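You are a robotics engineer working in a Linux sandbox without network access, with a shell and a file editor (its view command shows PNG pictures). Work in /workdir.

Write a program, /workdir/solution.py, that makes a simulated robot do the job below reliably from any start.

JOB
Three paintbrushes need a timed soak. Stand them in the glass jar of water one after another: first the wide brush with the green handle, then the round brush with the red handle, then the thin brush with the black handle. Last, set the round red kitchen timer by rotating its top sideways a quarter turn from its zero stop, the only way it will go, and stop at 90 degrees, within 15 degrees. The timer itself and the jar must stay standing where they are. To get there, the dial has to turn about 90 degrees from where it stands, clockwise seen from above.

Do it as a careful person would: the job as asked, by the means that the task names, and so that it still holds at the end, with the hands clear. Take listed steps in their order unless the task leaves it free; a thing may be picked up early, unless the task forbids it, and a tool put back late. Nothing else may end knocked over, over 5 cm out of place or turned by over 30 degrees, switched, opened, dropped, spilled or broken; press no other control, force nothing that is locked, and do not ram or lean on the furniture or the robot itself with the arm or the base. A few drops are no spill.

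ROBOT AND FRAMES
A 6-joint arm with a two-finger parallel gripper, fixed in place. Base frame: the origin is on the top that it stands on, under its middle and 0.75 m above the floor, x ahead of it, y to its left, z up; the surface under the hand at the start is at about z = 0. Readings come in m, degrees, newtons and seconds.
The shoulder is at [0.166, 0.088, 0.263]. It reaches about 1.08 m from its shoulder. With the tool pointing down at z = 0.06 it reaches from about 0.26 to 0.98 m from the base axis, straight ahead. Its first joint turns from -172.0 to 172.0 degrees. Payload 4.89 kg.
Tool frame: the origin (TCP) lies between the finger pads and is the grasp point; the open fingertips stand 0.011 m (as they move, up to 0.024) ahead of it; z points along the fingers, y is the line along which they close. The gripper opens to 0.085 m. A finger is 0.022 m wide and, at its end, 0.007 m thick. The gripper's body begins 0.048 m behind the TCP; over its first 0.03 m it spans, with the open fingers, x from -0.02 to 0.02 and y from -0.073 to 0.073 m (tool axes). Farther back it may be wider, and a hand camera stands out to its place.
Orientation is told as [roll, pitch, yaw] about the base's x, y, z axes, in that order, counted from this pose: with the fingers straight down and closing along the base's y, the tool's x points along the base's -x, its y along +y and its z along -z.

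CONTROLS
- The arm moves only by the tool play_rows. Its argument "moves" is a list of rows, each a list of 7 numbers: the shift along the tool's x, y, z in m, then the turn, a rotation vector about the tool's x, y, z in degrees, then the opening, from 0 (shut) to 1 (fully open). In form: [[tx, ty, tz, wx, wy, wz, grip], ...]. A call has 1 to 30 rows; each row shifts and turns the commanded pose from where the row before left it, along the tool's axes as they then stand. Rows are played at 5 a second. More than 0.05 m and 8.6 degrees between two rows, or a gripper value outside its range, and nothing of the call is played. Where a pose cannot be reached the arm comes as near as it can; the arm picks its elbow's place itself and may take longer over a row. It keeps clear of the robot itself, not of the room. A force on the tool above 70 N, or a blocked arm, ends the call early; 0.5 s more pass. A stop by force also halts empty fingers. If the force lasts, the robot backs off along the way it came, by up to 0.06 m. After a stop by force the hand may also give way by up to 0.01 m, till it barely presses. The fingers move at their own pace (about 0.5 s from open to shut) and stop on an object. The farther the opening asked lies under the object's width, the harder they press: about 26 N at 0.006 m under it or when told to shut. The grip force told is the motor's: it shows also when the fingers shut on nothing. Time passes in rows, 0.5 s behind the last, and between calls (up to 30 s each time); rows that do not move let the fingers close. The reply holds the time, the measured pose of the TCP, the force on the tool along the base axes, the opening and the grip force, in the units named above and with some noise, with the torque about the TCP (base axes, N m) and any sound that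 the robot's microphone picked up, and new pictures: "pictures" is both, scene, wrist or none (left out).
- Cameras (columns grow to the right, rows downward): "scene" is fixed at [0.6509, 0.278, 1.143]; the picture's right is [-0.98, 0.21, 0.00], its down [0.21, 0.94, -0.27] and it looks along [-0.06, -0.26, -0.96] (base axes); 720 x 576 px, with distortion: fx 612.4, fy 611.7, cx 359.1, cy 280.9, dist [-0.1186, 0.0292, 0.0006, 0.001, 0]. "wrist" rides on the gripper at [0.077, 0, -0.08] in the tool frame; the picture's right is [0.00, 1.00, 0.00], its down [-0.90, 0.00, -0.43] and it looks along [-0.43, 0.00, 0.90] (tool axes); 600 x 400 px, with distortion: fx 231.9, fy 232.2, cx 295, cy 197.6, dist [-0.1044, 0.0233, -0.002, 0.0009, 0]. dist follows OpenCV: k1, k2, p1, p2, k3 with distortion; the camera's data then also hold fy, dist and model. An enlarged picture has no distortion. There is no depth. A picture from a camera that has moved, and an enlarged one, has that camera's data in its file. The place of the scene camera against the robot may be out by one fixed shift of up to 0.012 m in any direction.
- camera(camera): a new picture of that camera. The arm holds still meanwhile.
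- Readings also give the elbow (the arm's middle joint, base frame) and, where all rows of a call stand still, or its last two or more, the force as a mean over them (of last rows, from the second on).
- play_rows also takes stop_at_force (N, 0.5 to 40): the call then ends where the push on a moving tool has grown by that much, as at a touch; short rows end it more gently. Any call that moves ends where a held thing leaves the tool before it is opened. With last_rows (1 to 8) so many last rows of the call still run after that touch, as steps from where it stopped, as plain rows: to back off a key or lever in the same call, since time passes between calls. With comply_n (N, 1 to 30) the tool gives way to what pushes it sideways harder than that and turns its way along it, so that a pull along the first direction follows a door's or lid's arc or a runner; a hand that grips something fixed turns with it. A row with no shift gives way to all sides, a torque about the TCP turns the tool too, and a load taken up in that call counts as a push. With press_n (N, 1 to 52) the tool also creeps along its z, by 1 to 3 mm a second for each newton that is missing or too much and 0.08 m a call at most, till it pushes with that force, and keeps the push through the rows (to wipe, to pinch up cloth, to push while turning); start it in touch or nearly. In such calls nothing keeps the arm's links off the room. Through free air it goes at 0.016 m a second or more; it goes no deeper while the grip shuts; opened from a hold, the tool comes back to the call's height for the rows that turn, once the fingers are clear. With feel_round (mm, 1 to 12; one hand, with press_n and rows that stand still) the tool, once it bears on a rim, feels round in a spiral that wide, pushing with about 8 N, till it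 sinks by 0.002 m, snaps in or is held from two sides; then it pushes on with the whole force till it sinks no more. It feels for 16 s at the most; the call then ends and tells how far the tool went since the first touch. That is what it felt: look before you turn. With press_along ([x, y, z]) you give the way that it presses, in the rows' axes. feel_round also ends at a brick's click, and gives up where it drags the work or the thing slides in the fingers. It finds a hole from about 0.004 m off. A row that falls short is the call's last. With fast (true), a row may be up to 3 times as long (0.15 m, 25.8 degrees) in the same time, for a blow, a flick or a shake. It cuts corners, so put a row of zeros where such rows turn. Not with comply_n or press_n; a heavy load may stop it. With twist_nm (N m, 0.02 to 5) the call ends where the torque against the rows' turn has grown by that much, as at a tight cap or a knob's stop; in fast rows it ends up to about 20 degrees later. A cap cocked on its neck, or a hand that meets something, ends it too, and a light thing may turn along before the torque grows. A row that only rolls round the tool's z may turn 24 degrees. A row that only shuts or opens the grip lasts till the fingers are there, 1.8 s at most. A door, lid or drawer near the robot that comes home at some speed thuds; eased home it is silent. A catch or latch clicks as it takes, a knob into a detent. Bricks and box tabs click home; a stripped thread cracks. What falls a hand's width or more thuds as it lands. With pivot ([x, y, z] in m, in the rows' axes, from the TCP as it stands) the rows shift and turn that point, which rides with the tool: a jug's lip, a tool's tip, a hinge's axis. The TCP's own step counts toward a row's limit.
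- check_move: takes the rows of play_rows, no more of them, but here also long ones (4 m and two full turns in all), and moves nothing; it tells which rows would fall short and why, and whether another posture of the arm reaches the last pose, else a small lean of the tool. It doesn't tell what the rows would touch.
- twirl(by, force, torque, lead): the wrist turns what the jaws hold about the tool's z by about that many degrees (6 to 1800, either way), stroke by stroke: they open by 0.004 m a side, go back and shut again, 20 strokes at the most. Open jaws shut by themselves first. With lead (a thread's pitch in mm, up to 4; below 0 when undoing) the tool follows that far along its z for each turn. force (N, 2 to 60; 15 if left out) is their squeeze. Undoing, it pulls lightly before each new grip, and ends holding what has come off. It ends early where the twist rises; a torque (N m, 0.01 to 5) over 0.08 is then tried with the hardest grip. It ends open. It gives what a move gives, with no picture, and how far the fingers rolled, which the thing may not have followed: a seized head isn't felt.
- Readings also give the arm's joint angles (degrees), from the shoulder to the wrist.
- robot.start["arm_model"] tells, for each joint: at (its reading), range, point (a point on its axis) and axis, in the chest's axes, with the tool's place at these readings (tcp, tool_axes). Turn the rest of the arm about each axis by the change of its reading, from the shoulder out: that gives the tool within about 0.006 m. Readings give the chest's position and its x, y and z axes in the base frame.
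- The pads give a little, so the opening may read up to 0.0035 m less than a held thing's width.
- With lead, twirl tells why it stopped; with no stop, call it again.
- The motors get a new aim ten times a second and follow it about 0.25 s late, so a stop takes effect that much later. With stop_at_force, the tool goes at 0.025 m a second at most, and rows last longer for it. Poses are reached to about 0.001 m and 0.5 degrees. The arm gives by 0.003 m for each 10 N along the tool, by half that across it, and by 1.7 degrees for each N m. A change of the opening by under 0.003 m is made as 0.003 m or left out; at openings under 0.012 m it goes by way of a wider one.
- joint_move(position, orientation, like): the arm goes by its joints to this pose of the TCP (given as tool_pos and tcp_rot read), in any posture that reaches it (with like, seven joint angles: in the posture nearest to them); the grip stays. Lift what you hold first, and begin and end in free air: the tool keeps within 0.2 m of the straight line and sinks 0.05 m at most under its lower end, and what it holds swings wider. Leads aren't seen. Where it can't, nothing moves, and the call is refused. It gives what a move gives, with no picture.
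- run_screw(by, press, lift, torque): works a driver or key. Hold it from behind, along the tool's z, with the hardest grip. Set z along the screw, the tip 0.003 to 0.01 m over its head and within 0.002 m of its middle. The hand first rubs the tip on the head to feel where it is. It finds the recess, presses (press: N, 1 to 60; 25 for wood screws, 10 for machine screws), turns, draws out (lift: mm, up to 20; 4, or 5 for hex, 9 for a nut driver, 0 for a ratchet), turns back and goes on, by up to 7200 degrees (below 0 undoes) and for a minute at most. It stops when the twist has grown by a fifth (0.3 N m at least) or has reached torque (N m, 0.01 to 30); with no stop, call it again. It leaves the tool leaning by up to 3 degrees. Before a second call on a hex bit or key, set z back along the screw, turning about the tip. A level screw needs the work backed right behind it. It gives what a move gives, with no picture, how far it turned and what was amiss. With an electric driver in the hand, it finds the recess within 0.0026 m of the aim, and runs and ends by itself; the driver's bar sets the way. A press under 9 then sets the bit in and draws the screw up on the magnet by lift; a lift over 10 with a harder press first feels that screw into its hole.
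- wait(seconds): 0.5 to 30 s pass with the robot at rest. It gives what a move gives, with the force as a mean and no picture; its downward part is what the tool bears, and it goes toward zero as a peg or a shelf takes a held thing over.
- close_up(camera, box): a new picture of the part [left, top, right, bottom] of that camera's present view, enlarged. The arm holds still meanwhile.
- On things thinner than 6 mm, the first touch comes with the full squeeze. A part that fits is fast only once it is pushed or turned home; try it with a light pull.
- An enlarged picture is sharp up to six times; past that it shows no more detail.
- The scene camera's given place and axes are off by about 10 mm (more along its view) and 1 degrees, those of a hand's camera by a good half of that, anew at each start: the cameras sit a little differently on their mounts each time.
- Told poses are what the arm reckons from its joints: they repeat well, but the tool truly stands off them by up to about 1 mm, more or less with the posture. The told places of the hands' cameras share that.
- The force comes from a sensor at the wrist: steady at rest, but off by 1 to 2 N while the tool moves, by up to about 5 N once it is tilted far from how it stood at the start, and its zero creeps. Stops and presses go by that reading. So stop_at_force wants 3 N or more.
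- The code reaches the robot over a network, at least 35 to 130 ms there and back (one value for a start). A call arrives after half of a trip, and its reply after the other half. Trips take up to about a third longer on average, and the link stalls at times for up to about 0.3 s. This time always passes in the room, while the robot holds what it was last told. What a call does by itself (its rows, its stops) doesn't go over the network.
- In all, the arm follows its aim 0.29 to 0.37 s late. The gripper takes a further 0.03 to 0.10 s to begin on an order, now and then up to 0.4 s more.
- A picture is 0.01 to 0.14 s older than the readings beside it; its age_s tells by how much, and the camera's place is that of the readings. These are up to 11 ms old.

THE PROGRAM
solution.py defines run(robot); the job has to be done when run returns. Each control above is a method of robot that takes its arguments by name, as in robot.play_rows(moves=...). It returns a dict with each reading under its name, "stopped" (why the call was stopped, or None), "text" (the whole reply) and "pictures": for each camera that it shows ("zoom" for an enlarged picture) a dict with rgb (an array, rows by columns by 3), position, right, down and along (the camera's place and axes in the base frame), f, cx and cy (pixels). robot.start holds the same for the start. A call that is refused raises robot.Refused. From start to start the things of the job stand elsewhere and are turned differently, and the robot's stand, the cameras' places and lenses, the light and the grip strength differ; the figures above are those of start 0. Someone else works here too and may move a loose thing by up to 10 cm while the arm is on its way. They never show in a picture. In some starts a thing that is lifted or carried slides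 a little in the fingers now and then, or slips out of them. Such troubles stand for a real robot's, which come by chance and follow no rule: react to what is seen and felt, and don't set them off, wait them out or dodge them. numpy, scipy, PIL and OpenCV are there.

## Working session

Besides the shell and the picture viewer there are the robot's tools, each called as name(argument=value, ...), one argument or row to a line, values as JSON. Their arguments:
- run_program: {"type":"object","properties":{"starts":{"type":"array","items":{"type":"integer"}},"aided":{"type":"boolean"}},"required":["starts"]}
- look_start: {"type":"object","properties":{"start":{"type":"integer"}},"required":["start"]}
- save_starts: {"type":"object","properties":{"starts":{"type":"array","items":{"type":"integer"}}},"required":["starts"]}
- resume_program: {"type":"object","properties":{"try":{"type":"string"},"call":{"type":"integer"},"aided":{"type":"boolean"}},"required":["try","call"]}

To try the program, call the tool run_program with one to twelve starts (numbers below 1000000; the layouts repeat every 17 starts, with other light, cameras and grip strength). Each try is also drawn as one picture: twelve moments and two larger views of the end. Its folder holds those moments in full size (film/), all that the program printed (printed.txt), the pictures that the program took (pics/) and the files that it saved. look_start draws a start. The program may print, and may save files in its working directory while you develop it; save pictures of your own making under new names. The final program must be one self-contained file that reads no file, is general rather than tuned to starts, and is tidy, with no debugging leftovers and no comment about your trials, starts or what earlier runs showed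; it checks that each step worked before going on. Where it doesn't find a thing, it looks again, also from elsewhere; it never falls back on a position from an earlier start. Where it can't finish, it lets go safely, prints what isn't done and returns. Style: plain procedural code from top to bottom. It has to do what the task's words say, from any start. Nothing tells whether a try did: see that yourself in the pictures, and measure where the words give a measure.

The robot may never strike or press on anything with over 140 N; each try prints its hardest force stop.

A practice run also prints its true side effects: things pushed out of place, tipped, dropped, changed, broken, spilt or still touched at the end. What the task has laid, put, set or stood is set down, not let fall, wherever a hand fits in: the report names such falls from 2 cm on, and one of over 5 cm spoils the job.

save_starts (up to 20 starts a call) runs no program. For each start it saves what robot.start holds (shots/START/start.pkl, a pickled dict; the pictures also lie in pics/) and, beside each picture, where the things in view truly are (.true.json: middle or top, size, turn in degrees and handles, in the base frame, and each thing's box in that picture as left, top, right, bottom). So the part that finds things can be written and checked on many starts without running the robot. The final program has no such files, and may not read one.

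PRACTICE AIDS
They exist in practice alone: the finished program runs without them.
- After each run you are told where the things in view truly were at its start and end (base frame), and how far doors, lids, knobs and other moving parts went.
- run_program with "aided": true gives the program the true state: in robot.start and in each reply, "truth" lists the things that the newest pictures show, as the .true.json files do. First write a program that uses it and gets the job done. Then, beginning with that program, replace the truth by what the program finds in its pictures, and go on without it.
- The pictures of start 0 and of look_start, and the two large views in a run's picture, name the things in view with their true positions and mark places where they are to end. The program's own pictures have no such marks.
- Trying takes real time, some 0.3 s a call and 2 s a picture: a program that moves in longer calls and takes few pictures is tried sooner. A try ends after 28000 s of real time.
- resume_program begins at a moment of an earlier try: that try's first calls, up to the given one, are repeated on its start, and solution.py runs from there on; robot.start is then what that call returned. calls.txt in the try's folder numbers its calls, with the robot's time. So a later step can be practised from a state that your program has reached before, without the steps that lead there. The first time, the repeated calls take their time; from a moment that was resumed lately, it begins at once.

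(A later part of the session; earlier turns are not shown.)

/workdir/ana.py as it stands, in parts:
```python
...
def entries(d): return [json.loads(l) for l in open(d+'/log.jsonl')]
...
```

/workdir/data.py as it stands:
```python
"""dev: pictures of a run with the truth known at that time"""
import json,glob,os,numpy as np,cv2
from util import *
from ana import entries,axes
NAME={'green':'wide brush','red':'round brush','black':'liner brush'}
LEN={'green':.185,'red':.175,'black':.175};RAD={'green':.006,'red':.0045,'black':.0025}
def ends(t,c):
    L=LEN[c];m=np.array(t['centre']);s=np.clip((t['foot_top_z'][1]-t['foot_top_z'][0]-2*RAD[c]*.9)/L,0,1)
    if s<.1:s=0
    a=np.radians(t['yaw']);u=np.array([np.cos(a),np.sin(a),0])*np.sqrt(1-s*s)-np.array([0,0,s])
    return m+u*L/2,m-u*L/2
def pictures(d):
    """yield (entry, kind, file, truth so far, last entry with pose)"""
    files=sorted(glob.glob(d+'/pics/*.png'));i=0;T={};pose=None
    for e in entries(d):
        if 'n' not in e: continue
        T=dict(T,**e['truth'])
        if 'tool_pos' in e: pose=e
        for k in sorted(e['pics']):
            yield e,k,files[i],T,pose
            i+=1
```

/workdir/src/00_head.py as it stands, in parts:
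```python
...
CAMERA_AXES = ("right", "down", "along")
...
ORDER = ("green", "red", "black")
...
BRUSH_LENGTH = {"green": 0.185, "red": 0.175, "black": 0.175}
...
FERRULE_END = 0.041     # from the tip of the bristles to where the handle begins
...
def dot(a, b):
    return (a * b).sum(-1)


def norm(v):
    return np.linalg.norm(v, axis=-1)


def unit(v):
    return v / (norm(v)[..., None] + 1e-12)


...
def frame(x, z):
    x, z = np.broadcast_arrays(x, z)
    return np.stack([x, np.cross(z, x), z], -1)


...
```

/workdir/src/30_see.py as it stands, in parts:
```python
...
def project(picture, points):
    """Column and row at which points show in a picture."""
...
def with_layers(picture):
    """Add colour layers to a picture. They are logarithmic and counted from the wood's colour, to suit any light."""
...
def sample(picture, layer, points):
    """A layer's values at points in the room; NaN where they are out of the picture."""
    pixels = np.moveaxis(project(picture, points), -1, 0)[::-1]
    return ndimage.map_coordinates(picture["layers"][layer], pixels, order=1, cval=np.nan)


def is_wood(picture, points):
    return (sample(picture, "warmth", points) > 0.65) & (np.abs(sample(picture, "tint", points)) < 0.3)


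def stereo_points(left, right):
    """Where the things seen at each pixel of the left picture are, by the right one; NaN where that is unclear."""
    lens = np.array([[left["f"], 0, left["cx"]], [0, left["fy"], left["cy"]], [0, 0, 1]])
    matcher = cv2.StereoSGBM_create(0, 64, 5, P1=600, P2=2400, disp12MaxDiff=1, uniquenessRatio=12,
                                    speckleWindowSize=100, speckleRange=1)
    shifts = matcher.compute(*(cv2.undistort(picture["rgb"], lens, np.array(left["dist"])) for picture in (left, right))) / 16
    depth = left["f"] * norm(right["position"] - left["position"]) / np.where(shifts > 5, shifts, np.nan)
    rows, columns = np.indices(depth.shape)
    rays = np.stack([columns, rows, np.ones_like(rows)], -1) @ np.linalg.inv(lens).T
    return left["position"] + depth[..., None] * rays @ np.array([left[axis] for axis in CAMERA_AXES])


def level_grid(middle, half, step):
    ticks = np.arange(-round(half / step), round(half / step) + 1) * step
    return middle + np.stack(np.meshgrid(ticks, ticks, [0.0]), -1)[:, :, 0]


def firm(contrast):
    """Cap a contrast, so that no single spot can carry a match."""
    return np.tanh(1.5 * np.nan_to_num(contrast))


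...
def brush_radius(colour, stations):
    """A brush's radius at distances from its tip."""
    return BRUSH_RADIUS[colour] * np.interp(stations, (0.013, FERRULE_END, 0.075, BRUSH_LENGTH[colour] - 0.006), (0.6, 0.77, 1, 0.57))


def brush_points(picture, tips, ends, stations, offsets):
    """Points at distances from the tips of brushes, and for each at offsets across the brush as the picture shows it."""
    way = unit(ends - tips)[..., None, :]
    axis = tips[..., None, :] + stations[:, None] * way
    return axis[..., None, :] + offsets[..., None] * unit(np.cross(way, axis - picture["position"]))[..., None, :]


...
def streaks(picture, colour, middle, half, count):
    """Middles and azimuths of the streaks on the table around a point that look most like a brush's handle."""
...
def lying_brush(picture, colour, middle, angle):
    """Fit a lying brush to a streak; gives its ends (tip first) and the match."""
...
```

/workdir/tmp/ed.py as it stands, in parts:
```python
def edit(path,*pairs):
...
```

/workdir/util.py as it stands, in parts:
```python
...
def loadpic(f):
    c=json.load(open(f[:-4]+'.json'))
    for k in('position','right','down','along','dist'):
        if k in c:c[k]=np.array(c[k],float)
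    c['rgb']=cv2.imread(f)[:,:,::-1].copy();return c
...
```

View /workdir/tmp/s.png

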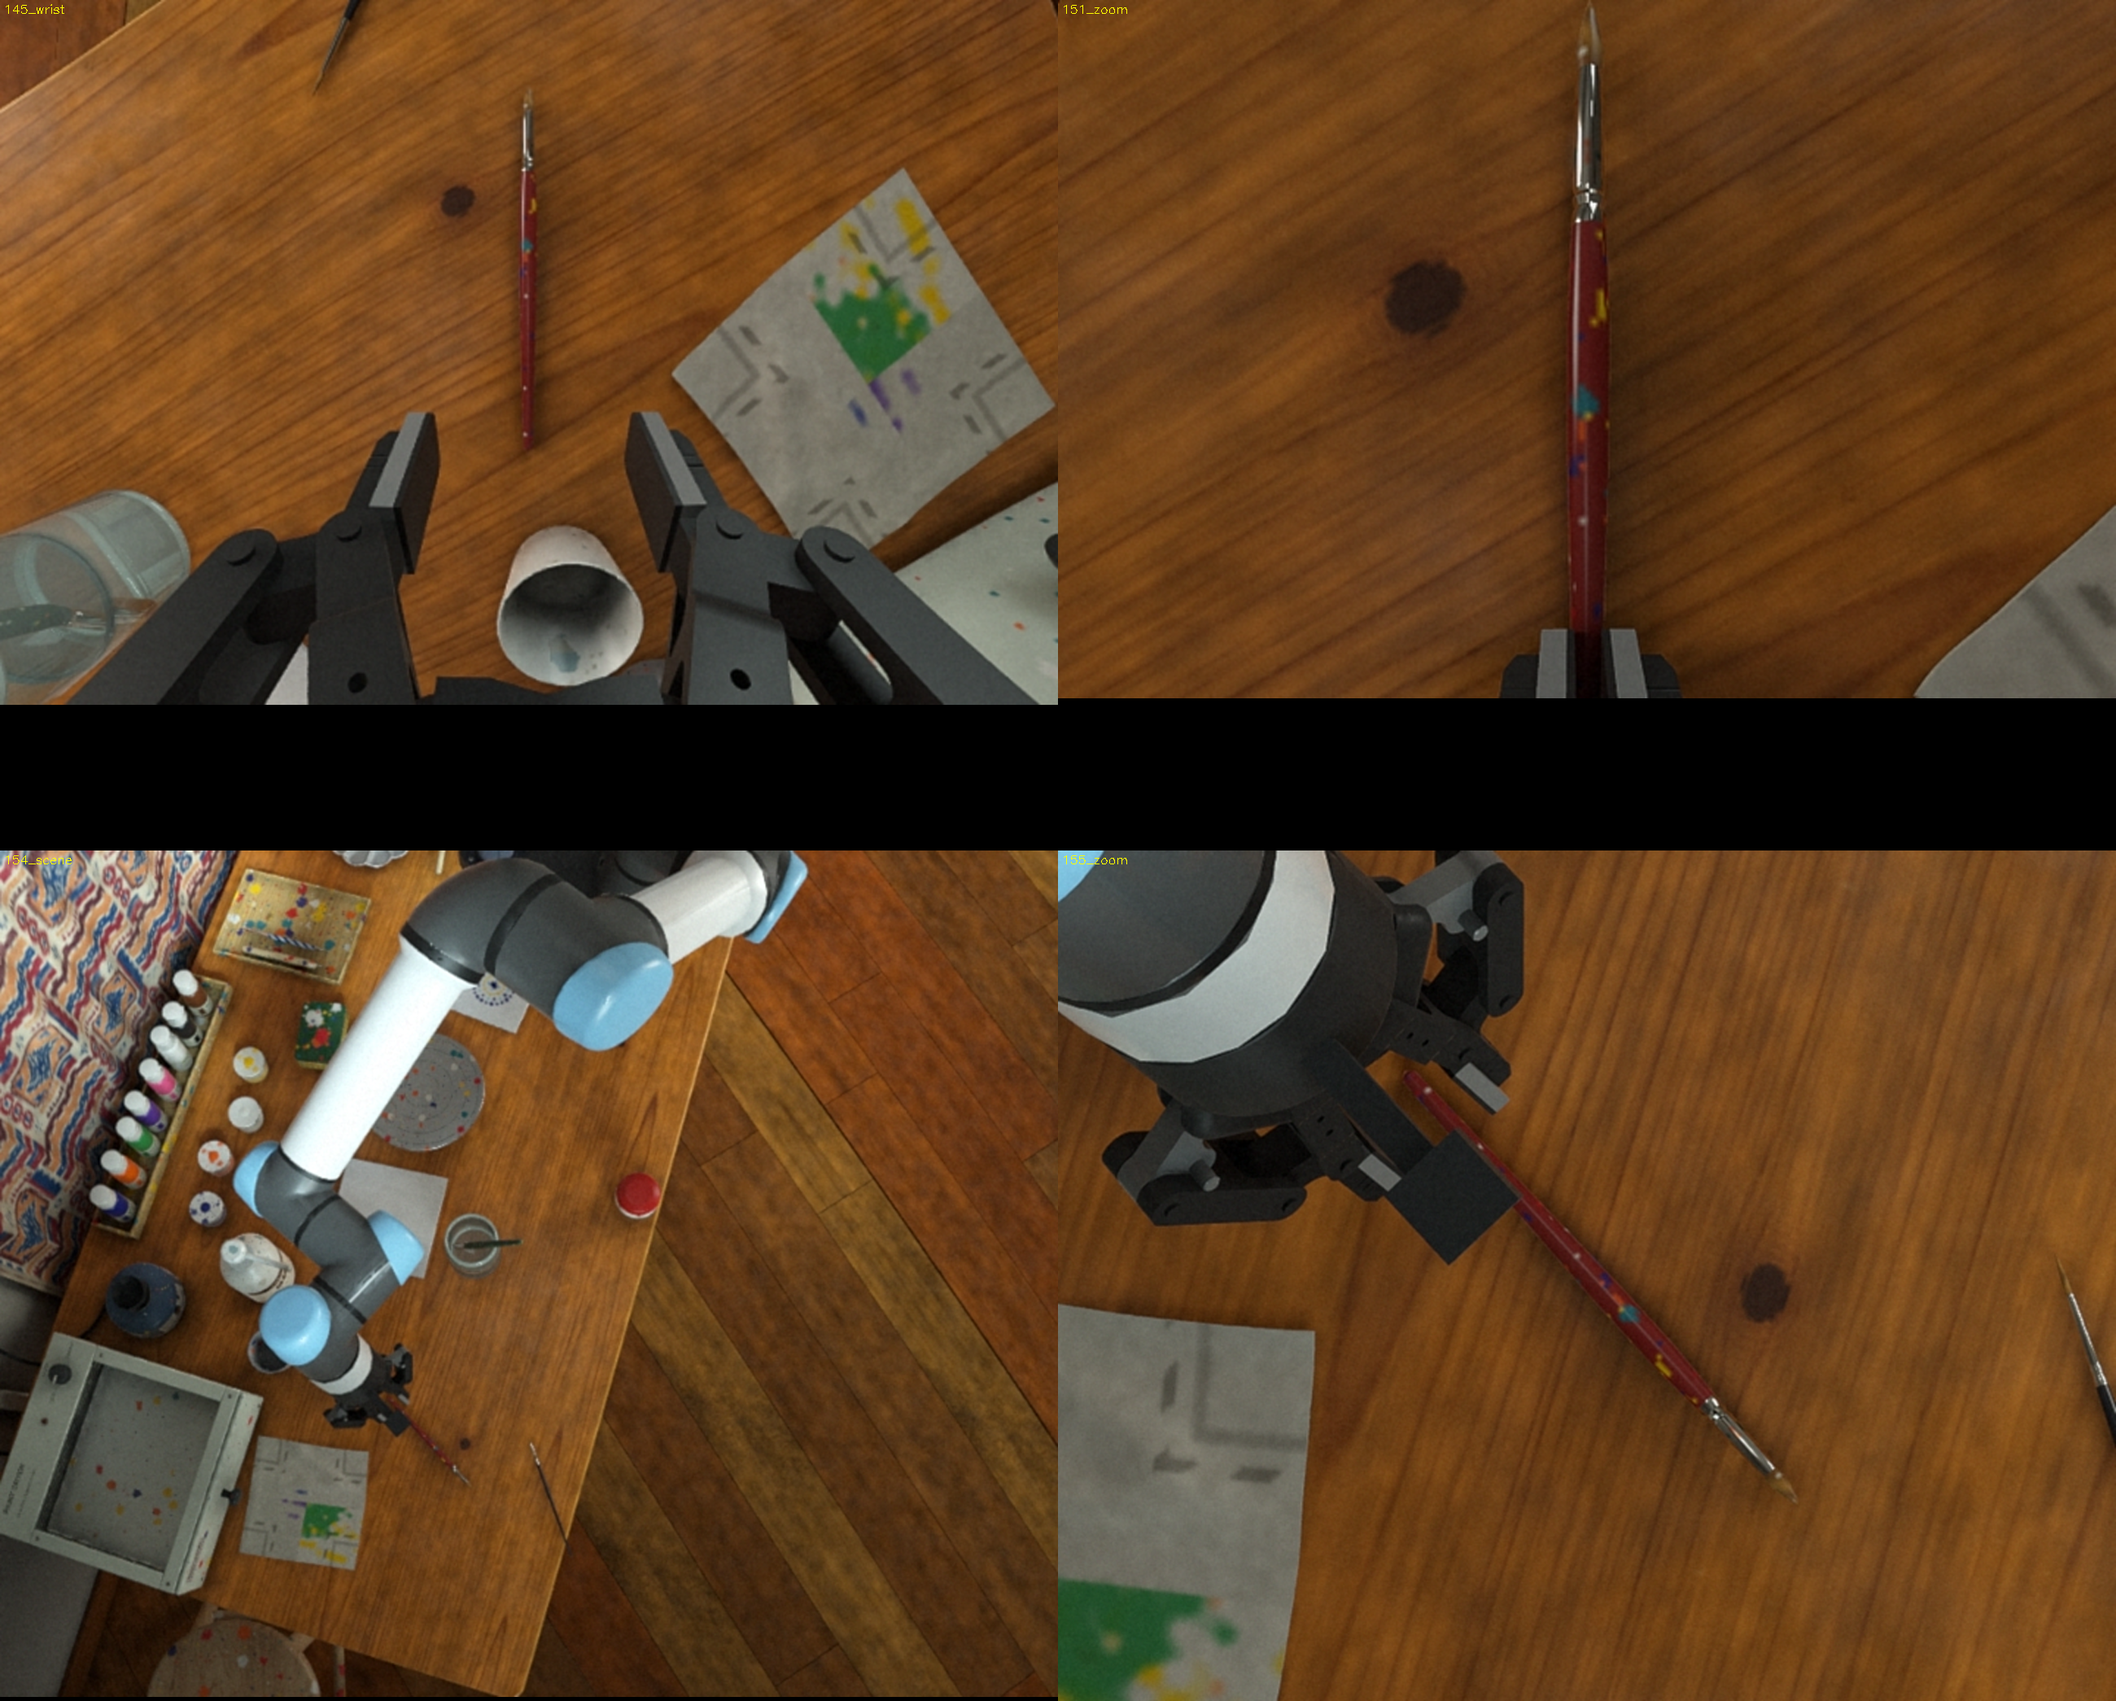

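```bash
cd /workdir && ls -t tmp/t_*.py | head -20; cat lib.py util.py; for f in $(ls -t tmp/t_*.py | head -5); do echo "#### $f"; cat $f | head -50; done
```

```text
tmp/t_held4.py
tmp/t_held3.py
tmp/t_stand4.py
tmp/t_stand3.py
tmp/t_stand2.py
tmp/t_jarpics.py
tmp/t_slides.py
tmp/t_stereo.py
tmp/t_opt.py
tmp/t_map.py
tmp/t_plan.py
tmp/t_tri2.py
tmp/t_tri.py
tmp/t_list.py
tmp/t_held2.py
tmp/t_band.py
tmp/t_held.py
tmp/t_jb.py
tmp/t_stand.py
tmp/t_fine.py
import glob
exec(''.join(open(f).read() for f in sorted(glob.glob('/workdir/src/[0-9]*.py'))))
import pickle,json,cv2,numpy as np
def load(s):
    return pickle.load(open(f'shots/{s}/start.pkl','rb'))
def truth(s):
    T={}
    for c in('wrist','scene'):
        for t in json.load(open(f'shots/{s}/pics/000_{c}.true.json'))['things']: T[t['name']]=t
    return T
def loadpic(f):
    c=json.load(open(f[:-4]+'.json'))
    for k in('position','right','down','along','dist'):
        if k in c:c[k]=np.array(c[k],float)
    c['rgb']=cv2.imread(f)[:,:,::-1].copy();return c
def proj(c,P):
    P=np.asarray(P,float);q=(P-c['position'])@np.array([c['right'],c['down'],c['along']]).T
    x,y=q[...,0]/q[...,2],q[...,1]/q[...,2]
    k1,k2,p1,p2,k3=c.get('dist',np.zeros(5));r=x*x+y*y;s=1+k1*r+k2*r*r+k3*r**3
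    return np.stack([c['f']*(x*s+2*p1*x*y+p2*(r+2*x*x))+c['cx'],c.get('fy',c['f'])*(y*s+p1*(r+2*y*y)+2*p2*x*y)+c['cy']],-1)
def ortho(c,x0,x1,y0,y1,res,z=0):
    X,Y=np.meshgrid(np.arange(x0,x1,res),np.arange(y1,y0,-res))
    uv=proj(c,np.stack([X,Y,0*X+z],-1)).astype(np.float32)
    return cv2.remap(c['rgb'],uv[...,0],uv[...,1],cv2.INTER_LINEAR)
#### tmp/t_held4.py
import sys;sys.path.insert(0,'/workdir/tmp')
from heldset import *
for colour,held,off,L in sets():
    if grip_of(held)[0]<.11: continue
    f,fz,p,a,mid,n=L[0];c=pic(fz,off,a);way=unit(held[0]-held[1]);out=[]
    for sh in(0,.012,.02,.04,-.012,-.02):
        h=held+sh*way
        g,s=best_fit(lambda g:brush_match(c,colour,*(p+(e+g[:,:1]*way+g[:,[k]]*(0,1,0))@a.T for e,k in zip(h,(1,2))),shown=.09)-10*np.maximum(abs(g[:,0])-.005,0),np.array([[s,y,y] for s in np.arange(-.008,.009,.001) for y in(-.002,0,.002)]),(.001,.001,.001))
        out.append(f"{g[0]*1000:.0f}({s*100:.0f})")
    print(colour,'true',round(dot(mid-held.mean(0),way)*1000),' '.join(out))
#### tmp/t_held3.py
import sys;sys.path.insert(0,'/workdir/tmp')
from heldset import *
def markings(picture, colour, tips, ends):
    stations=np.arange(0.002,0.11,0.0006)
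    way=unit(ends-tips)[...,None,:]
    axis=tips[...,None,:]+stations[:,None]*way
    across=unit(np.cross(way,axis-picture['position']))
    radius=BRUSH_RADIUS[colour]*np.interp(stations,(0,0.013,FERRULE_END,0.075),(0.1,0.5,0.77,1))
    points=axis[...,None,:]+(radius[:,None]*(-0.5,0,0.5))[...,None]*across[...,None,:]
    values=np.stack([sample(picture,l,points) for l in LAY],-1)*WT
    steps=np.nan_to_num(ndimage.gaussian_filter1d(values,SIG,axis=-3,order=1))
    steps=np.tanh(steps/CAP)*np.interp(stations,(0.014,0.016,FERRULE_END-.005,FERRULE_END-.002),(FW[0],FW[1],FW[1],1))[:,None,None]
    return unit(steps.reshape(*steps.shape[:-3],-1))
def fit(picture,colour,p,axes,held,ref):
    reach=grip_of(held)[0];way=unit(held[0]-held[1]);pivot=held[0]-reach*way
    def ends(guess):
        spin = turn(np.array([0.0, 1, 0]), -guess[..., 1])
        return [pivot + np.einsum("...ij,...j", spin, end - pivot + guess[..., :1] * way) + guess[..., [aside]] * (0, 1, 0)
                for end, aside in zip(held, (2, 3))]
    def match(g): return markings(picture,colour,*(p+e@axes.T for e in ends(g)))@ref-PS*np.abs(g[:,0])-PW*np.abs(g[:,1])
    G=np.array(list(itertools.product(np.arange(-.004,.021,.002),np.arange(-20,41,1.),[0],[0])))
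    g,s=best_fit(match,G,(.001,1,.0005,.0005));return np.array(ends(g))*(1,0,1),s,g
def refit(f,off,p,a,colour,held):
    c=pic(f,off,a);g,s=best_fit(lambda g:brush_match(c,colour,*(p+(e+g[:,:1]*unit(held[0]-held[1])+g[:,[k]]*(0,1,0))@a.T for e,k in zip(held,(1,2))),shown=.09),np.array([[s,0,0] for s in np.arange(-.006,.006,.001)]),(.001,.001,.001))
    return held+g[0]*unit(held[0]-held[1])+np.outer(g[1:],(0,1,0))
S=[s for s in sets() if grip_of(s[1])[0]>.11]
S=[(c,refit(L[0][1],off,L[0][2],L[0][3],c,h),off,L) for c,h,off,L in S]
for LAY,WT,SIG,CAP,FW,PS,PW in((('r','tint','warmth'),(1,1,1),1.5,.15,(0,0),100,.001),(('r','tint','warmth'),(1,1,1),1.5,.3,(0,0),100,.001),(('r','tint','warmth'),(1,1,1),1.5,.3,(0,0),3,.001)):
    same={};cross={}
    for c,h,off,L in S:
        f,fz,p,a,_,_=L[0];ref=markings(pic(fz,off,a),c,*(p+h@a.T))
        for c2,h2,off2,L2 in S:
            if c2!=c: continue
            own=L2 is L
            if not own and abs(grip_of(h)[1]-grip_of(h2)[1])<5: continue
            for f,fz,p,a,_,n in L2[1:]:
                e,s,g=fit(pic(fz,off2,a),c,p,a,h,ref)
                (same if own else cross).setdefault(c,[]).append(f"{norm((e[0]-h2[0])*(1,0,1))*1000:.0f}({s*100:.0f})")
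    print(LAY,SIG,CAP,FW,PS);print(' same',{k:' '.join(v) for k,v in same.items()});print(' cross',{k:' '.join(v) for k,v in cross.items()})
#### tmp/t_stand4.py
import sys;sys.path.insert(0,'/workdir/tmp')
from t_stand2 import *
C=list(cases(['runs/015_*']))
def blot(picture,colour,ends,k):
    along=np.linspace(0.04,BRUSH_LENGTH[colour]-.006,80);points=ends[0]+along[:,None]*unit(ends[1]-ends[0])
    radius = BRUSH_RADIUS[colour] * np.interp(along, (0.013, FERRULE_END, 0.075, along[-1]), (0.6, 0.77, 1, 0.57))+k
    for px,r in zip(project(picture,points),radius*picture['f']/dot(points-picture['position'],picture['along'])):
        cv2.circle(picture['layers']['black'],np.round(px).astype(int).tolist(),int(round(r)),-.3,-1)
F=[{c:lib.standing_brush(V,c,np.zeros(3)) for c in('green','red')} for n,V,T in C]
for n,V,T in C:
    for p in V: p['layers']['black0']=p['layers']['black']
bm=lib.brush_match
for k,w in((.0005,0),(.001,0),(.001,1)):
  for (n,V,T),f in zip(C,F):
    for p in V:
        L=p['layers'];L['black']=np.ascontiguousarray(np.minimum(L['black0'],1.5*(.9-L['warmth'])).clip(-.3) if w else L['black0'].copy())
        for c in f:
            if f[c][1]>.25: blot(p,c,f[c][0],k)
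  for mode in('old','mean'):
    lib.brush_match=bm if mode=='old' else (lambda p,c,t,e:handle_match(p,c,t,e,mode))
    R=[(T['black'],lib.standing_brush(V,'black',np.zeros(3))[1]) for n,V,T in C]
    print(k,w,mode,'true',[int(s*100) for t,s in R if t],'false',[int(s*100) for t,s in R if not t])
#### tmp/t_stand3.py
import sys;sys.path.insert(0,'/workdir/tmp')
from t_stand2 import *
C=list(cases(['runs/015_*']));ims=[]
for n,V,T in C:
    for p in V:
        L=p['layers'];col=cv2.dilate((np.maximum(L['green'],L['red'])>.6).astype(np.uint8),np.ones((5,5),np.uint8))>0
        L['black0']=L['black'];L['black1']=np.where(col,-.3,L['black']).astype(np.float32)
        wood=(L['warmth']>.8)&(abs(L['tint'])<.35)
        L['black2']=np.where(col,-.3,np.minimum(L['black'],1.5*(.75-L['warmth']))).clip(-.3).astype(np.float32)
    if n in('015_start2:189','015_start7:264','015_start9:231') or len(ims)<0: pass
for i in (3,7,8,13,14,16):
    n,V,T=C[i];p=V[0];g=lambda k:cv2.cvtColor((np.clip(p['layers'][k][80:380,170:470]/1.6+.2,0,1)*255).astype(np.uint8),cv2.COLOR_GRAY2BGR)
    ims.append(np.vstack([p['rgb'][80:380,170:470,::-1],g('black0'),g('black2')]));print(n,T['black'],end=' ')
cv2.imwrite('tmp/h.png',np.hstack(ims));print()
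bm=lib.brush_match
for lay in('black1','black2'):
  for n,V,T in C:
    for p in V: p['layers']['black']=p['layers'][lay]
  for mode in('old','mean','min'):
    lib.brush_match=bm if mode=='old' else (lambda p,c,t,e:handle_match(p,c,t,e,mode))
    R=[(T['black'],lib.standing_brush(V,'black',np.zeros(3))[1]) for n,V,T in C]
    print(lay,mode,'true',[int(s*100) for t,s in R if t],'false',[int(s*100) for t,s in R if not t])
#### tmp/t_stand2.py
import sys,glob,json,re;sys.path.insert(0,'/workdir')
import lib
from lib import *
import data,util
from ana import entries,axes as AX
def cases(pats):
    for d in sorted(sum((glob.glob(p) for p in pats),[])):
        m=[e['msg'] for e in entries(d) if e.get('msg','').startswith('calibrate')][0];off=np.array(eval(m[10:])[0])/1000
        P=[x for x in data.pictures(d) if 'look_into_jar' in x[0]['stack']]
        for a,b in zip(P,P[1:]):
            if b[0]['n']-a[0]['n']>7: continue
            V=[]
            for e,k,f,T,pose in(a,b):
                c=util.loadpic(f);c['position']=c['position']+AX(pose)@off;c=with_layers(c)
                j=round_thing(c,'jar',at_height(T['rinse jar']['centre'],.091))[0];V.append(dict(c,position=c['position']-at_height(j,0)))
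            yield d[5:]+':'+str(a[0]['n']),V,{c:T[n]['centre'][2]>.05 for c,n in data.NAME.items()}
def handle_match(picture,colour,tips,ends,mode):
    butt=BRUSH_LENGTH[colour]-.006;way=unit(ends-tips)[:,None]
    st=np.linspace(.06,butt-.002,24);axis=tips[:,None]+st[:,None]*way;across=unit(np.cross(way,axis-picture['position']))
    radius = BRUSH_RADIUS[colour] * np.interp(st, (0.013, FERRULE_END, 0.075, butt), (0.6, 0.77, 1, 0.57))
    offsets = np.outer(radius, (-0.65, 0, 0.65, -1.15, 1.15)) + (0, 0, 0, -0.0013, 0.0013)
    v = sample(picture, colour, axis[:, :, None] + offsets[..., None] * across[:, :, None])
    if mode=='min': return firm(v[...,:3].min(-1)-v[...,3:].max(-1)).mean(-1)
    if mode=='minmean': return firm(v[...,:3].min(-1)-v[...,3:].mean(-1)).mean(-1)
    if mode=='mean': return firm(v[...,:3].mean(-1)-v[...,3:].max(-1)).mean(-1)
if __name__=='__main__':
  C=list(cases(['runs/015_*']));bm=lib.brush_match
  for mode in('old','mean','min','minmean'):
    lib.brush_match=bm if mode=='old' else (lambda p,c,t,e:handle_match(p,c,t,e,mode))
    for c in('black','red'):
        R=[(T[c],lib.standing_brush(V,c,np.zeros(3))[1]) for n,V,T in C]
        print(mode,c,'true',[int(s*100) for t,s in R if t],'false',[int(s*100) for t,s in R if not t])
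```

```bash
cd /workdir && cat tmp/ed.py && cat > tmp/e1.py <<'E'
import sys;sys.path.insert(0,'/workdir/tmp')
from ed import edit
edit('/workdir/src/30_see.py',(('def stereo_points(left, right):','def level_grid'),'''def stereo_points(left, right):
    """Where the things that two pictures show are (NaN where that is unclear), and the ideal camera that sees them so."""
    base = right["position"] - left["position"]
    axes = frame(unit(base), unit(left["along"] - dot(left["along"], unit(base)) * unit(base)))
    lens = np.array([[left["f"], 0, left["cx"]], [0, left["fy"], left["cy"]], [0, 0, 1]])
    straightened = []
    for picture in (left, right):
        swivel = axes.T @ np.transpose([picture[axis] for axis in CAMERA_AXES])
        pixels = cv2.initUndistortRectifyMap(lens, np.array(left["dist"]), swivel, lens, left["rgb"].shape[1::-1], cv2.CV_32F)
        straightened.append(cv2.remap(picture["rgb"], *pixels, cv2.INTER_LINEAR))
    matcher = cv2.StereoSGBM_create(0, 64, 5, P1=600, P2=2400, disp12MaxDiff=1, uniquenessRatio=12,
                                    speckleWindowSize=100, speckleRange=1)
    shifts = matcher.compute(*straightened) / 16
    depth = left["f"] * norm(base) / np.where(shifts > 5, shifts, np.nan)
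    rows, columns = np.indices(depth.shape)
    rays = np.stack([columns, rows, np.ones_like(rows)], -1) @ np.linalg.inv(lens).T @ axes.T
    return left["position"] + depth[..., None] * rays, dict(left, dist=np.zeros(5), **dict(zip(CAMERA_AXES, axes.T)))


'''))
E
python3 tmp/e1.py; cat > tmp/t_st2.py <<'E'
import sys,glob;sys.path.insert(0,'/workdir')
from lib import *
import data,util
from ana import entries,axes as AX
ims=[]
for d in sys.argv[1:]:
    m=[e['msg'] for e in entries(d) if e.get('msg','').startswith('calibrate')][0];off=np.array(eval(m[10:])[0])/1000
    P=[x for x in data.pictures(d) if 'stereo_pair' in x[0]['stack']];row=[]
    for a,b in zip(P[::2],P[1::2]):
        V=[]
        for e,k,f,T,pose in(a,b):
            c=util.loadpic(f);c['position']=c['position']+AX(pose)@off;V.append(with_layers(c))
        if dot(V[1]['position']-V[0]['position'],V[0]['right'])<0:V=V[::-1]
        pts,cam=stereo_points(*V);z=pts[...,2];w=(abs(z)<.06)&is_wood(V[0],np.nan_to_num(pts))
        A=np.c_[pts[w][:,:2]-pts[w][:,:2].mean(0),np.ones(w.sum())];co=np.linalg.lstsq(A,z[w],rcond=None)[0]
        print(d[5:],'rel',np.round(np.degrees(Rotation.from_matrix(np.array([V[0][k] for k in CAMERA_AXES])@np.transpose([V[1][k] for k in CAMERA_AXES])).as_rotvec()),2),'z',np.round(np.percentile(z[w],[5,50,95])*1000),np.round(co,3),'ages',V[0].get('age_s'),V[1].get('age_s'))
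        row.append(cv2.applyColorMap((np.clip((np.nan_to_num(z,nan=-1)+.04)/.16,0,1)*255).astype(np.uint8),cv2.COLORMAP_JET)[::2,::2])
    ims.append(np.hstack(row))
cv2.imwrite('tmp/h.png',np.vstack(ims))
E
python3 tmp/t_st2.py runs/016_start9 runs/016_start3
```

```text
def edit(path,*pairs):
    s=open(path).read()
    for a,b in pairs:
        if isinstance(a,tuple):
            i=s.index(a[0]);j=s.index(a[1],i) if a[1] else len(s);s=s[:i]+b+s[j:]
        else:
            assert s.count(a)==1,(path,a,s.count(a));s=s.replace(a,b)
    open(path,'w').write(s)
016_start9 rel [ 0.02 -0.06 -0.02] z [-1.  4. 13.] [-0.002  0.008  0.005] ages 0.029 0.05
016_start9 rel [ 0.02 -0.02 -0.04] z [-8. -0. 14.] [-0.015 -0.019  0.001] ages 0.027 0.038
016_start9 rel [0.12 0.32 0.13] z [-9. -3. 12.] [-0.012 -0.008 -0.001] ages 0.034 0.039
016_start9 rel [-0.01 -0.05 -0.01] z [-6.  2. 21.] [-0.02  -0.019  0.003] ages 0.049 0.048
016_start9 rel [ 0.04 -0.04 -0.01] z [-11.  -3.  11.] [-0.008 -0.013 -0.002] ages 0.042 0.053
016_start3 rel [ 0.04 -0.22  0.4 ] z [-7. -1. 18.] [-0.01   0.004  0.001] ages 0.038 0.038
016_start3 rel [ 0.   -0.04  0.01] z [-12.  -6.  15.] [-0.021  0.008 -0.004] ages 0.036 0.036
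016_start3 rel [ 0.01 -0.06 -0.02] z [-8. -2.  5.] [-0.006 -0.003 -0.001] ages 0.04 0.05
016_start3 rel [ 0.01 -0.02 -0.05] z [-8. -3. 14.] [-0.017 -0.    -0.001] ages 0.025 0.025
016_start3 rel [ 0.   -0.03 -0.  ] z [-8. -2. 17.] [-0.018 -0.021 -0.   ] ages 0.029 0.039
```

```bash
cd /workdir && cat tmp/heldset.py; cat tmp/t_fine.py | head -40; ls runs; ls tmp/*.pkl
```

```text
import sys,glob,json;sys.path.insert(0,'/workdir')
from lib import *
import data,util
from ana import entries,axes as AX
def sets(pattern='runs/015_*'):
    """lists of (colour, held at grasp, offset, [(wrist file, zoom file, p, axes, truth mid in hand, n)])"""
    out=[]
    for d in sorted(glob.glob(pattern)):
        E=entries(d);H=[];n=0
        for e in E:
            n=e.get('n',n)
            if e.get('msg','').startswith('HELD'):
                m=e['msg'][5:];i=m.index(']] ')+2;H.append([n,np.array(json.loads(m[:i])),np.array(json.loads(m[i:]))])
            if e.get('msg','').startswith('pick_up') and H and len(H[-1])==3 and H[-1][0]==n: H[-1].append(eval(e['msg'][8:])[0])
        cur=None
        P=[x for x in data.pictures(d) if '_shots' in x[0]['stack']]
        for (e,k,f,T,pose),(_,_,fz,_,_) in zip(P[::2],P[1::2]):
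            if 'set_gap' in e['stack']:
                h=[x for x in H if x[0]>e['n']][0];cur=(h[3],h[1],h[2],[]);out.append(cur)
            p=np.array(pose['tool_pos']);a=AX(pose)
            cur[3].append((f,fz,p,a,(np.array(T[data.NAME[cur[0]]]['centre'])-p)@a,e['n']))
    return [o for o in out if len(o[3])>1]
def pic(f,off,a):
    c=util.loadpic(f);c['position']=c['position']+a@off;return with_layers(c)
if __name__=='__main__':
    rows=[]
    for colour,held,off,L in sets():
        print(L[0][0][9:15],colour,np.round(grip_of(held),3),[np.round((x[4]-L[0][4])*1000).astype(int).tolist()[::2] for x in L[1:]])
        if grip_of(held)[0]<.11: continue
        g=[]
        for f,fz,p,a,mid,n in L[:3]:
            c=pic(fz,off,a);way=unit(held[1]-held[0])
            P=held[0]+np.arange(-.012,.11,.0002)[None,:,None]*way+np.arange(-.008,.008,.0002)[:,None,None]*np.array([0,1,0])
            uv=project(c,p+P@a.T).astype(np.float32);g.append(cv2.remap(c['rgb'],uv[...,0],uv[...,1],cv2.INTER_LINEAR)[...,::-1])
        while len(g)<3: g.append(g[0]*0)
        rows.append(np.hstack(g))
    cv2.imwrite('tmp/strips.png',np.clip(np.vstack(rows)*1.3,0,255).astype(np.uint8))
import sys,time;sys.path.insert(0,'.')
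from lib import *
import data,util,glob
from data import NAME
R=lambda v:np.round(np.array(v)*1000,1).tolist()
for d in sorted(glob.glob('runs/010_*')):
    P=list(data.pictures(d));T0={}
    for p in P[::-1]: T0.update(p[3])
    T0.update(P[6][3]);out=[]
    for i,c in enumerate(ORDER):
        pic=with_layers(util.loadpic(d+f'/pics/00{i+1}_zoom.png'));tip,end=data.ends(T0[NAME[c]],c);sc=[]
        for c2 in ORDER:
            E,s=lying_brush(pic,c2,*streaks(pic,c2,(tip+end)/2,.06,2)) if len(streaks(pic,c2,(tip+end)/2,.06,2)[0]) else (None,0)
            sc.append('%.2f'%s+('*' if E is not None and norm(np.subtract(E,(tip,end))).max()<.04 else ''))
        out.append(c+str(sc))
    for i,(n,k) in enumerate((('jar','rinse jar'),('timer','dial'))):
        pic=with_layers(util.loadpic(d+f'/pics/00{i+4}_zoom.png'));m,s=round_thing(pic,n,round_spots(pic,n,np.array(T0[k]['centre']),.06,2));out.append('%s %.2f'%(n,s))
    print(d[9:],' '.join(out).replace("'",''))
    # calibration
    V=[];J=[]
    for e,k,f,T,pose in P:
        if 'look_at_jar' in e['stack'] and k=='zoom':
            pic=with_layers(util.loadpic(f));c=np.array(T['rinse jar']['centre']);m,s=round_thing(pic,'jar',round_spots(pic,'jar',c,.06,2),.008)
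            ax=data.axes(pose);V.append((m,ax,s));J.append(at_height(c,.091))
    print('  jar err in tool axes',[(R((j-m)@ax),round(float(s),2)) for (m,ax,s),j in zip(V,J)])
    off=np.mean([(j-m)@ax for (m,ax,s),j in zip(V[:2],J)],0);out=[]
    for e,k,f,T,pose in P:
        if 'look_at_brush' in e['stack'] or 'look_at_timer' in e['stack']:
            pic=with_layers(util.loadpic(f));ax=data.axes(pose);pic['position']=pic['position']+ax@off
            if 'look_at_timer' in e['stack']:
                c=np.array(T['dial']['centre']);m,s=round_thing(pic,'timer',round_spots(pic,'timer',c,.06,2));out.append(('timer',R(((m-c)*[1,1,0])@ax)[:2],round(float(s),2)));continue
            c=min(ORDER,key=lambda c:np.linalg.norm(np.array(T.get(NAME[c],{'centre':9})['centre'])-pose['tool_pos'])+(T.get(NAME[c],{'centre':[9]*3})['centre'][2]>.03))
            tip,end=data.ends(T[NAME[c]],c);E,s=lying_brush(pic,c,*streaks(pic,c,(tip+end)/2,.13,3));w=unit(tip-end);D=np.mean(E,0)-(tip+end)/2
            out.append((c,R([D@w,D@np.cross(UP,w)]),round(float((azimuth(E[0]-E[1])-azimuth(w)+180)%360-180),1),round(float(s),2)))
    print('  ',str(out).replace("'",'').replace(', ',','))
002_start0
003_start0
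004_start7
006_start0
007_start13
008_start2
008_start7
009_start2
010_start10
010_start15
010_start3
010_start4
010_start5
010_start7
013_start10
013_start3
013_start7
014_start2
015_start2
015_start3
015_start7
015_start9
016_start3
016_start9
tmp/colstat.pkl
tmp/desk.pkl
```

```bash
cd /workdir && cat > tmp/t_reg.py <<'E'
"""regression of brush_match variants on lying brushes"""
import sys,glob,pickle,os;sys.path.insert(0,'/workdir')
os.environ['OMP_NUM_THREADS']='1'
import lib
from lib import *
import data,util
from ana import entries,axes as AX
from multiprocessing import Pool
def variant(kind):
    def bm(picture, colour, tips, ends, shown=np.inf):
        butt = BRUSH_LENGTH[colour] - 0.006
        def shades(layer, stations):
            offsets = np.outer(brush_radius(colour, stations), (-0.65, 0, 0.65, -1.15, 1.15)) + (0, 0, 0, -0.0013, 0.0013)
            values = sample(picture, layer, brush_points(picture, tips, ends, stations, offsets))
            return values[..., :3].mean(-1), firm(values[..., :3].mean(-1) - values[..., 3:].max(-1))
        past = np.array([0.001, 0.003, 0.007])
        handle = shades(colour, np.linspace(FERRULE_END + 0.001, min(butt - 0.001, shown), 24))[1]
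        handle = 0.8 * handle.mean(-1) + 0.2 * handle[:, [0, 1, -2, -1]].mean(-1)
        joint = firm(shades(colour, FERRULE_END + past)[0] - shades(colour, FERRULE_END - past)[0]).mean(-1)
        fs=FERRULE_END - np.linspace(0.002, 0.024, 5)
        ferrule = shades("b", fs)[1].mean(-1)
        beyond = np.abs(shades(colour, butt + past)[1]).mean(-1) if shown > butt else 0
        if kind==1: ferrule=ferrule-shades(colour,fs)[1].clip(0).mean(-1)
        if kind==2 and colour!='black': ferrule=ferrule-shades(colour,fs)[1].clip(0).mean(-1)
        if kind==3: beyond=beyond+np.abs(shades(colour,np.array([-.003,-.008,-.014]))[1]).mean(-1)
        return handle * (0.5 + 0.3 * joint + 0.3 * ferrule) - 0.2 * beyond
    return bm
def job(x):
    f,off,T,kind=x;c=util.loadpic(f);c['position']=c['position']+off;c=with_layers(c);out=[]
    for col in ORDER:
        t=T.get(data.NAME[col])
        if t is None: continue
        E=np.array(data.ends(t,col));px=project(c,E);h,w=c['rgb'].shape[:2]
        vis=t['centre'][2]<.02 and (px>0).all() and (px<(w,h)).all()
        mid=c['position']-c['along']*c['position'][2]/c['along'][2]
        S=list(zip(*streaks(c,col,E.mean(0) if vis else mid,.14,3)))
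        for k in KINDS:
            lib.brush_match=variant(k);F=[lib.lying_brush(c,col,*s) for s in S]
            near=lambda e:norm(e-E).max()<(.012 if kind=='wrist' else .045) or (kind!='wrist' and norm((e-e.mean(0))-(E-E.mean(0))).max()<.012 and norm(e-E).max()<.06)
            out.append((f,kind,col,k,vis,max([s for e,s in F if near(e)],default=0),max([s for e,s in F if not near(e) and norm(e.mean(0)-E.mean(0))>.04],default=0)))
    return out
KINDS=(0,1,3)
if __name__=='__main__':
    J=[]
    for d in sorted(glob.glob('runs/01[3-6]_*')):
        m=[e['msg'] for e in entries(d) if e.get('msg','').startswith('calibrate')][0];off=np.array(eval(m[10:])[0])/1000
        P=list(data.pictures(d));n=0
        for e,k,f,T,pose in P:
            if k=='wrist' and 'hover_over_brush' in e['stack'] and n<7: J.append((f,AX(pose)@off,T,'wrist'));n+=1
            if k=='zoom' and 'search' in e['stack'] and e['n']<14 and e['args'].get('camera')=='scene': J.append((f,0,T,'zoom'))
    print(len(J));R=sum(Pool(2).map(job,J),[]);pickle.dump(R,open('tmp/reg.pkl','wb'))
    for kind in('wrist','zoom'):
        for col in ORDER:
            for k in KINDS:
                r=[x for x in R if x[1:4]==(kind,col,k)];t=sorted(x[5] for x in r if x[4]);fa=sorted(x[6] for x in r)
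                print(kind,col,k,len(t),'true',[int(100*s) for s in t[:12]],'med',int(100*np.median(t)),'false',[int(100*s) for s in fa[-5:]])
E
time python3 tmp/t_reg.py
```

```text
Traceback (most recent call last):
  File "/workdir/tmp/t_reg.py", line 46, in <module>
    m=[e['msg'] for e in entries(d) if e.get('msg','').startswith('calibrate')][0];off=np.array(eval(m[10:])[0])/1000
      ~~~~~~~~~~~~~~~~~~~~~~~~~~~~~~~~~~~~~~~~~~~~~~~~~~~~~~~~~~~~~~~~~~~~~~~~~^^^
IndexError: list index out of range

real	0m0.650s
user	0m0.552s
sys	0m0.067s
```

```bash
cd /workdir && sed -i "s#runs/01\[3-6\]_\*#runs/01[4-6]_*#" tmp/t_reg.py && time python3 tmp/t_reg.py
```

```text
91
wrist green 0 15 true [60, 61, 67, 69, 69, 69, 70, 70, 70, 76, 76, 81] med 70 false [4, 5, 7, 7, 15]
wrist green 1 15 true [60, 61, 66, 66, 68, 68, 69, 69, 70, 75, 75, 81] med 69 false [4, 5, 7, 7, 14]
wrist green 3 15 true [58, 59, 65, 66, 66, 68, 68, 69, 69, 75, 75, 78] med 69 false [3, 6, 6, 6, 15]
wrist red 0 29 true [56, 63, 64, 67, 67, 68, 68, 68, 69, 69, 70, 70] med 70 false [13, 13, 13, 13, 34]
wrist red 1 29 true [54, 63, 64, 66, 66, 67, 67, 67, 67, 68, 68, 69] med 70 false [12, 12, 12, 12, 32]
wrist red 3 29 true [55, 62, 63, 67, 67, 67, 67, 67, 67, 68, 69, 69] med 70 false [11, 12, 12, 13, 32]
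wrist black 0 16 true [0, 0, 25, 26, 38, 43, 45, 45, 50, 50, 51, 52] med 48 false [22, 27, 28, 33, 34]
wrist black 1 16 true [0, 0, 25, 26, 38, 43, 44, 45, 50, 50, 51, 52] med 48 false [21, 27, 28, 33, 33]
wrist black 3 16 true [0, 0, 24, 25, 37, 43, 44, 44, 49, 50, 50, 50] med 47 false [21, 26, 27, 31, 33]
zoom green 0 10 true [74, 74, 81, 82, 82, 82, 82, 82, 85, 85] med 82 false [4, 8, 8, 8, 8]
zoom green 1 10 true [74, 74, 80, 81, 81, 82, 82, 82, 83, 83] med 81 false [4, 7, 7, 8, 8]
zoom green 3 10 true [72, 72, 79, 80, 81, 81, 81, 82, 83, 83] med 81 false [3, 6, 6, 7, 7]
zoom red 0 7 true [77, 77, 78, 79, 79, 84, 84] med 79 false [7, 7, 7, 9, 9]
zoom red 1 7 true [73, 74, 75, 79, 79, 83, 83] med 79 false [7, 7, 7, 8, 9]
zoom red 3 7 true [76, 76, 77, 78, 78, 84, 84] med 78 false [7, 7, 7, 8, 9]
zoom black 0 7 true [66, 67, 68, 69, 72, 75, 75] med 69 false [7, 16, 16, 17, 18]
zoom black 1 7 true [64, 66, 68, 69, 72, 75, 75] med 69 false [7, 16, 16, 17, 18]
zoom black 3 7 true [0, 0, 65, 68, 71, 72, 72] med 68 false [15, 17, 17, 50, 52]
real	3m2.058s
user	5m52.265s
sys	0m0.988s
```

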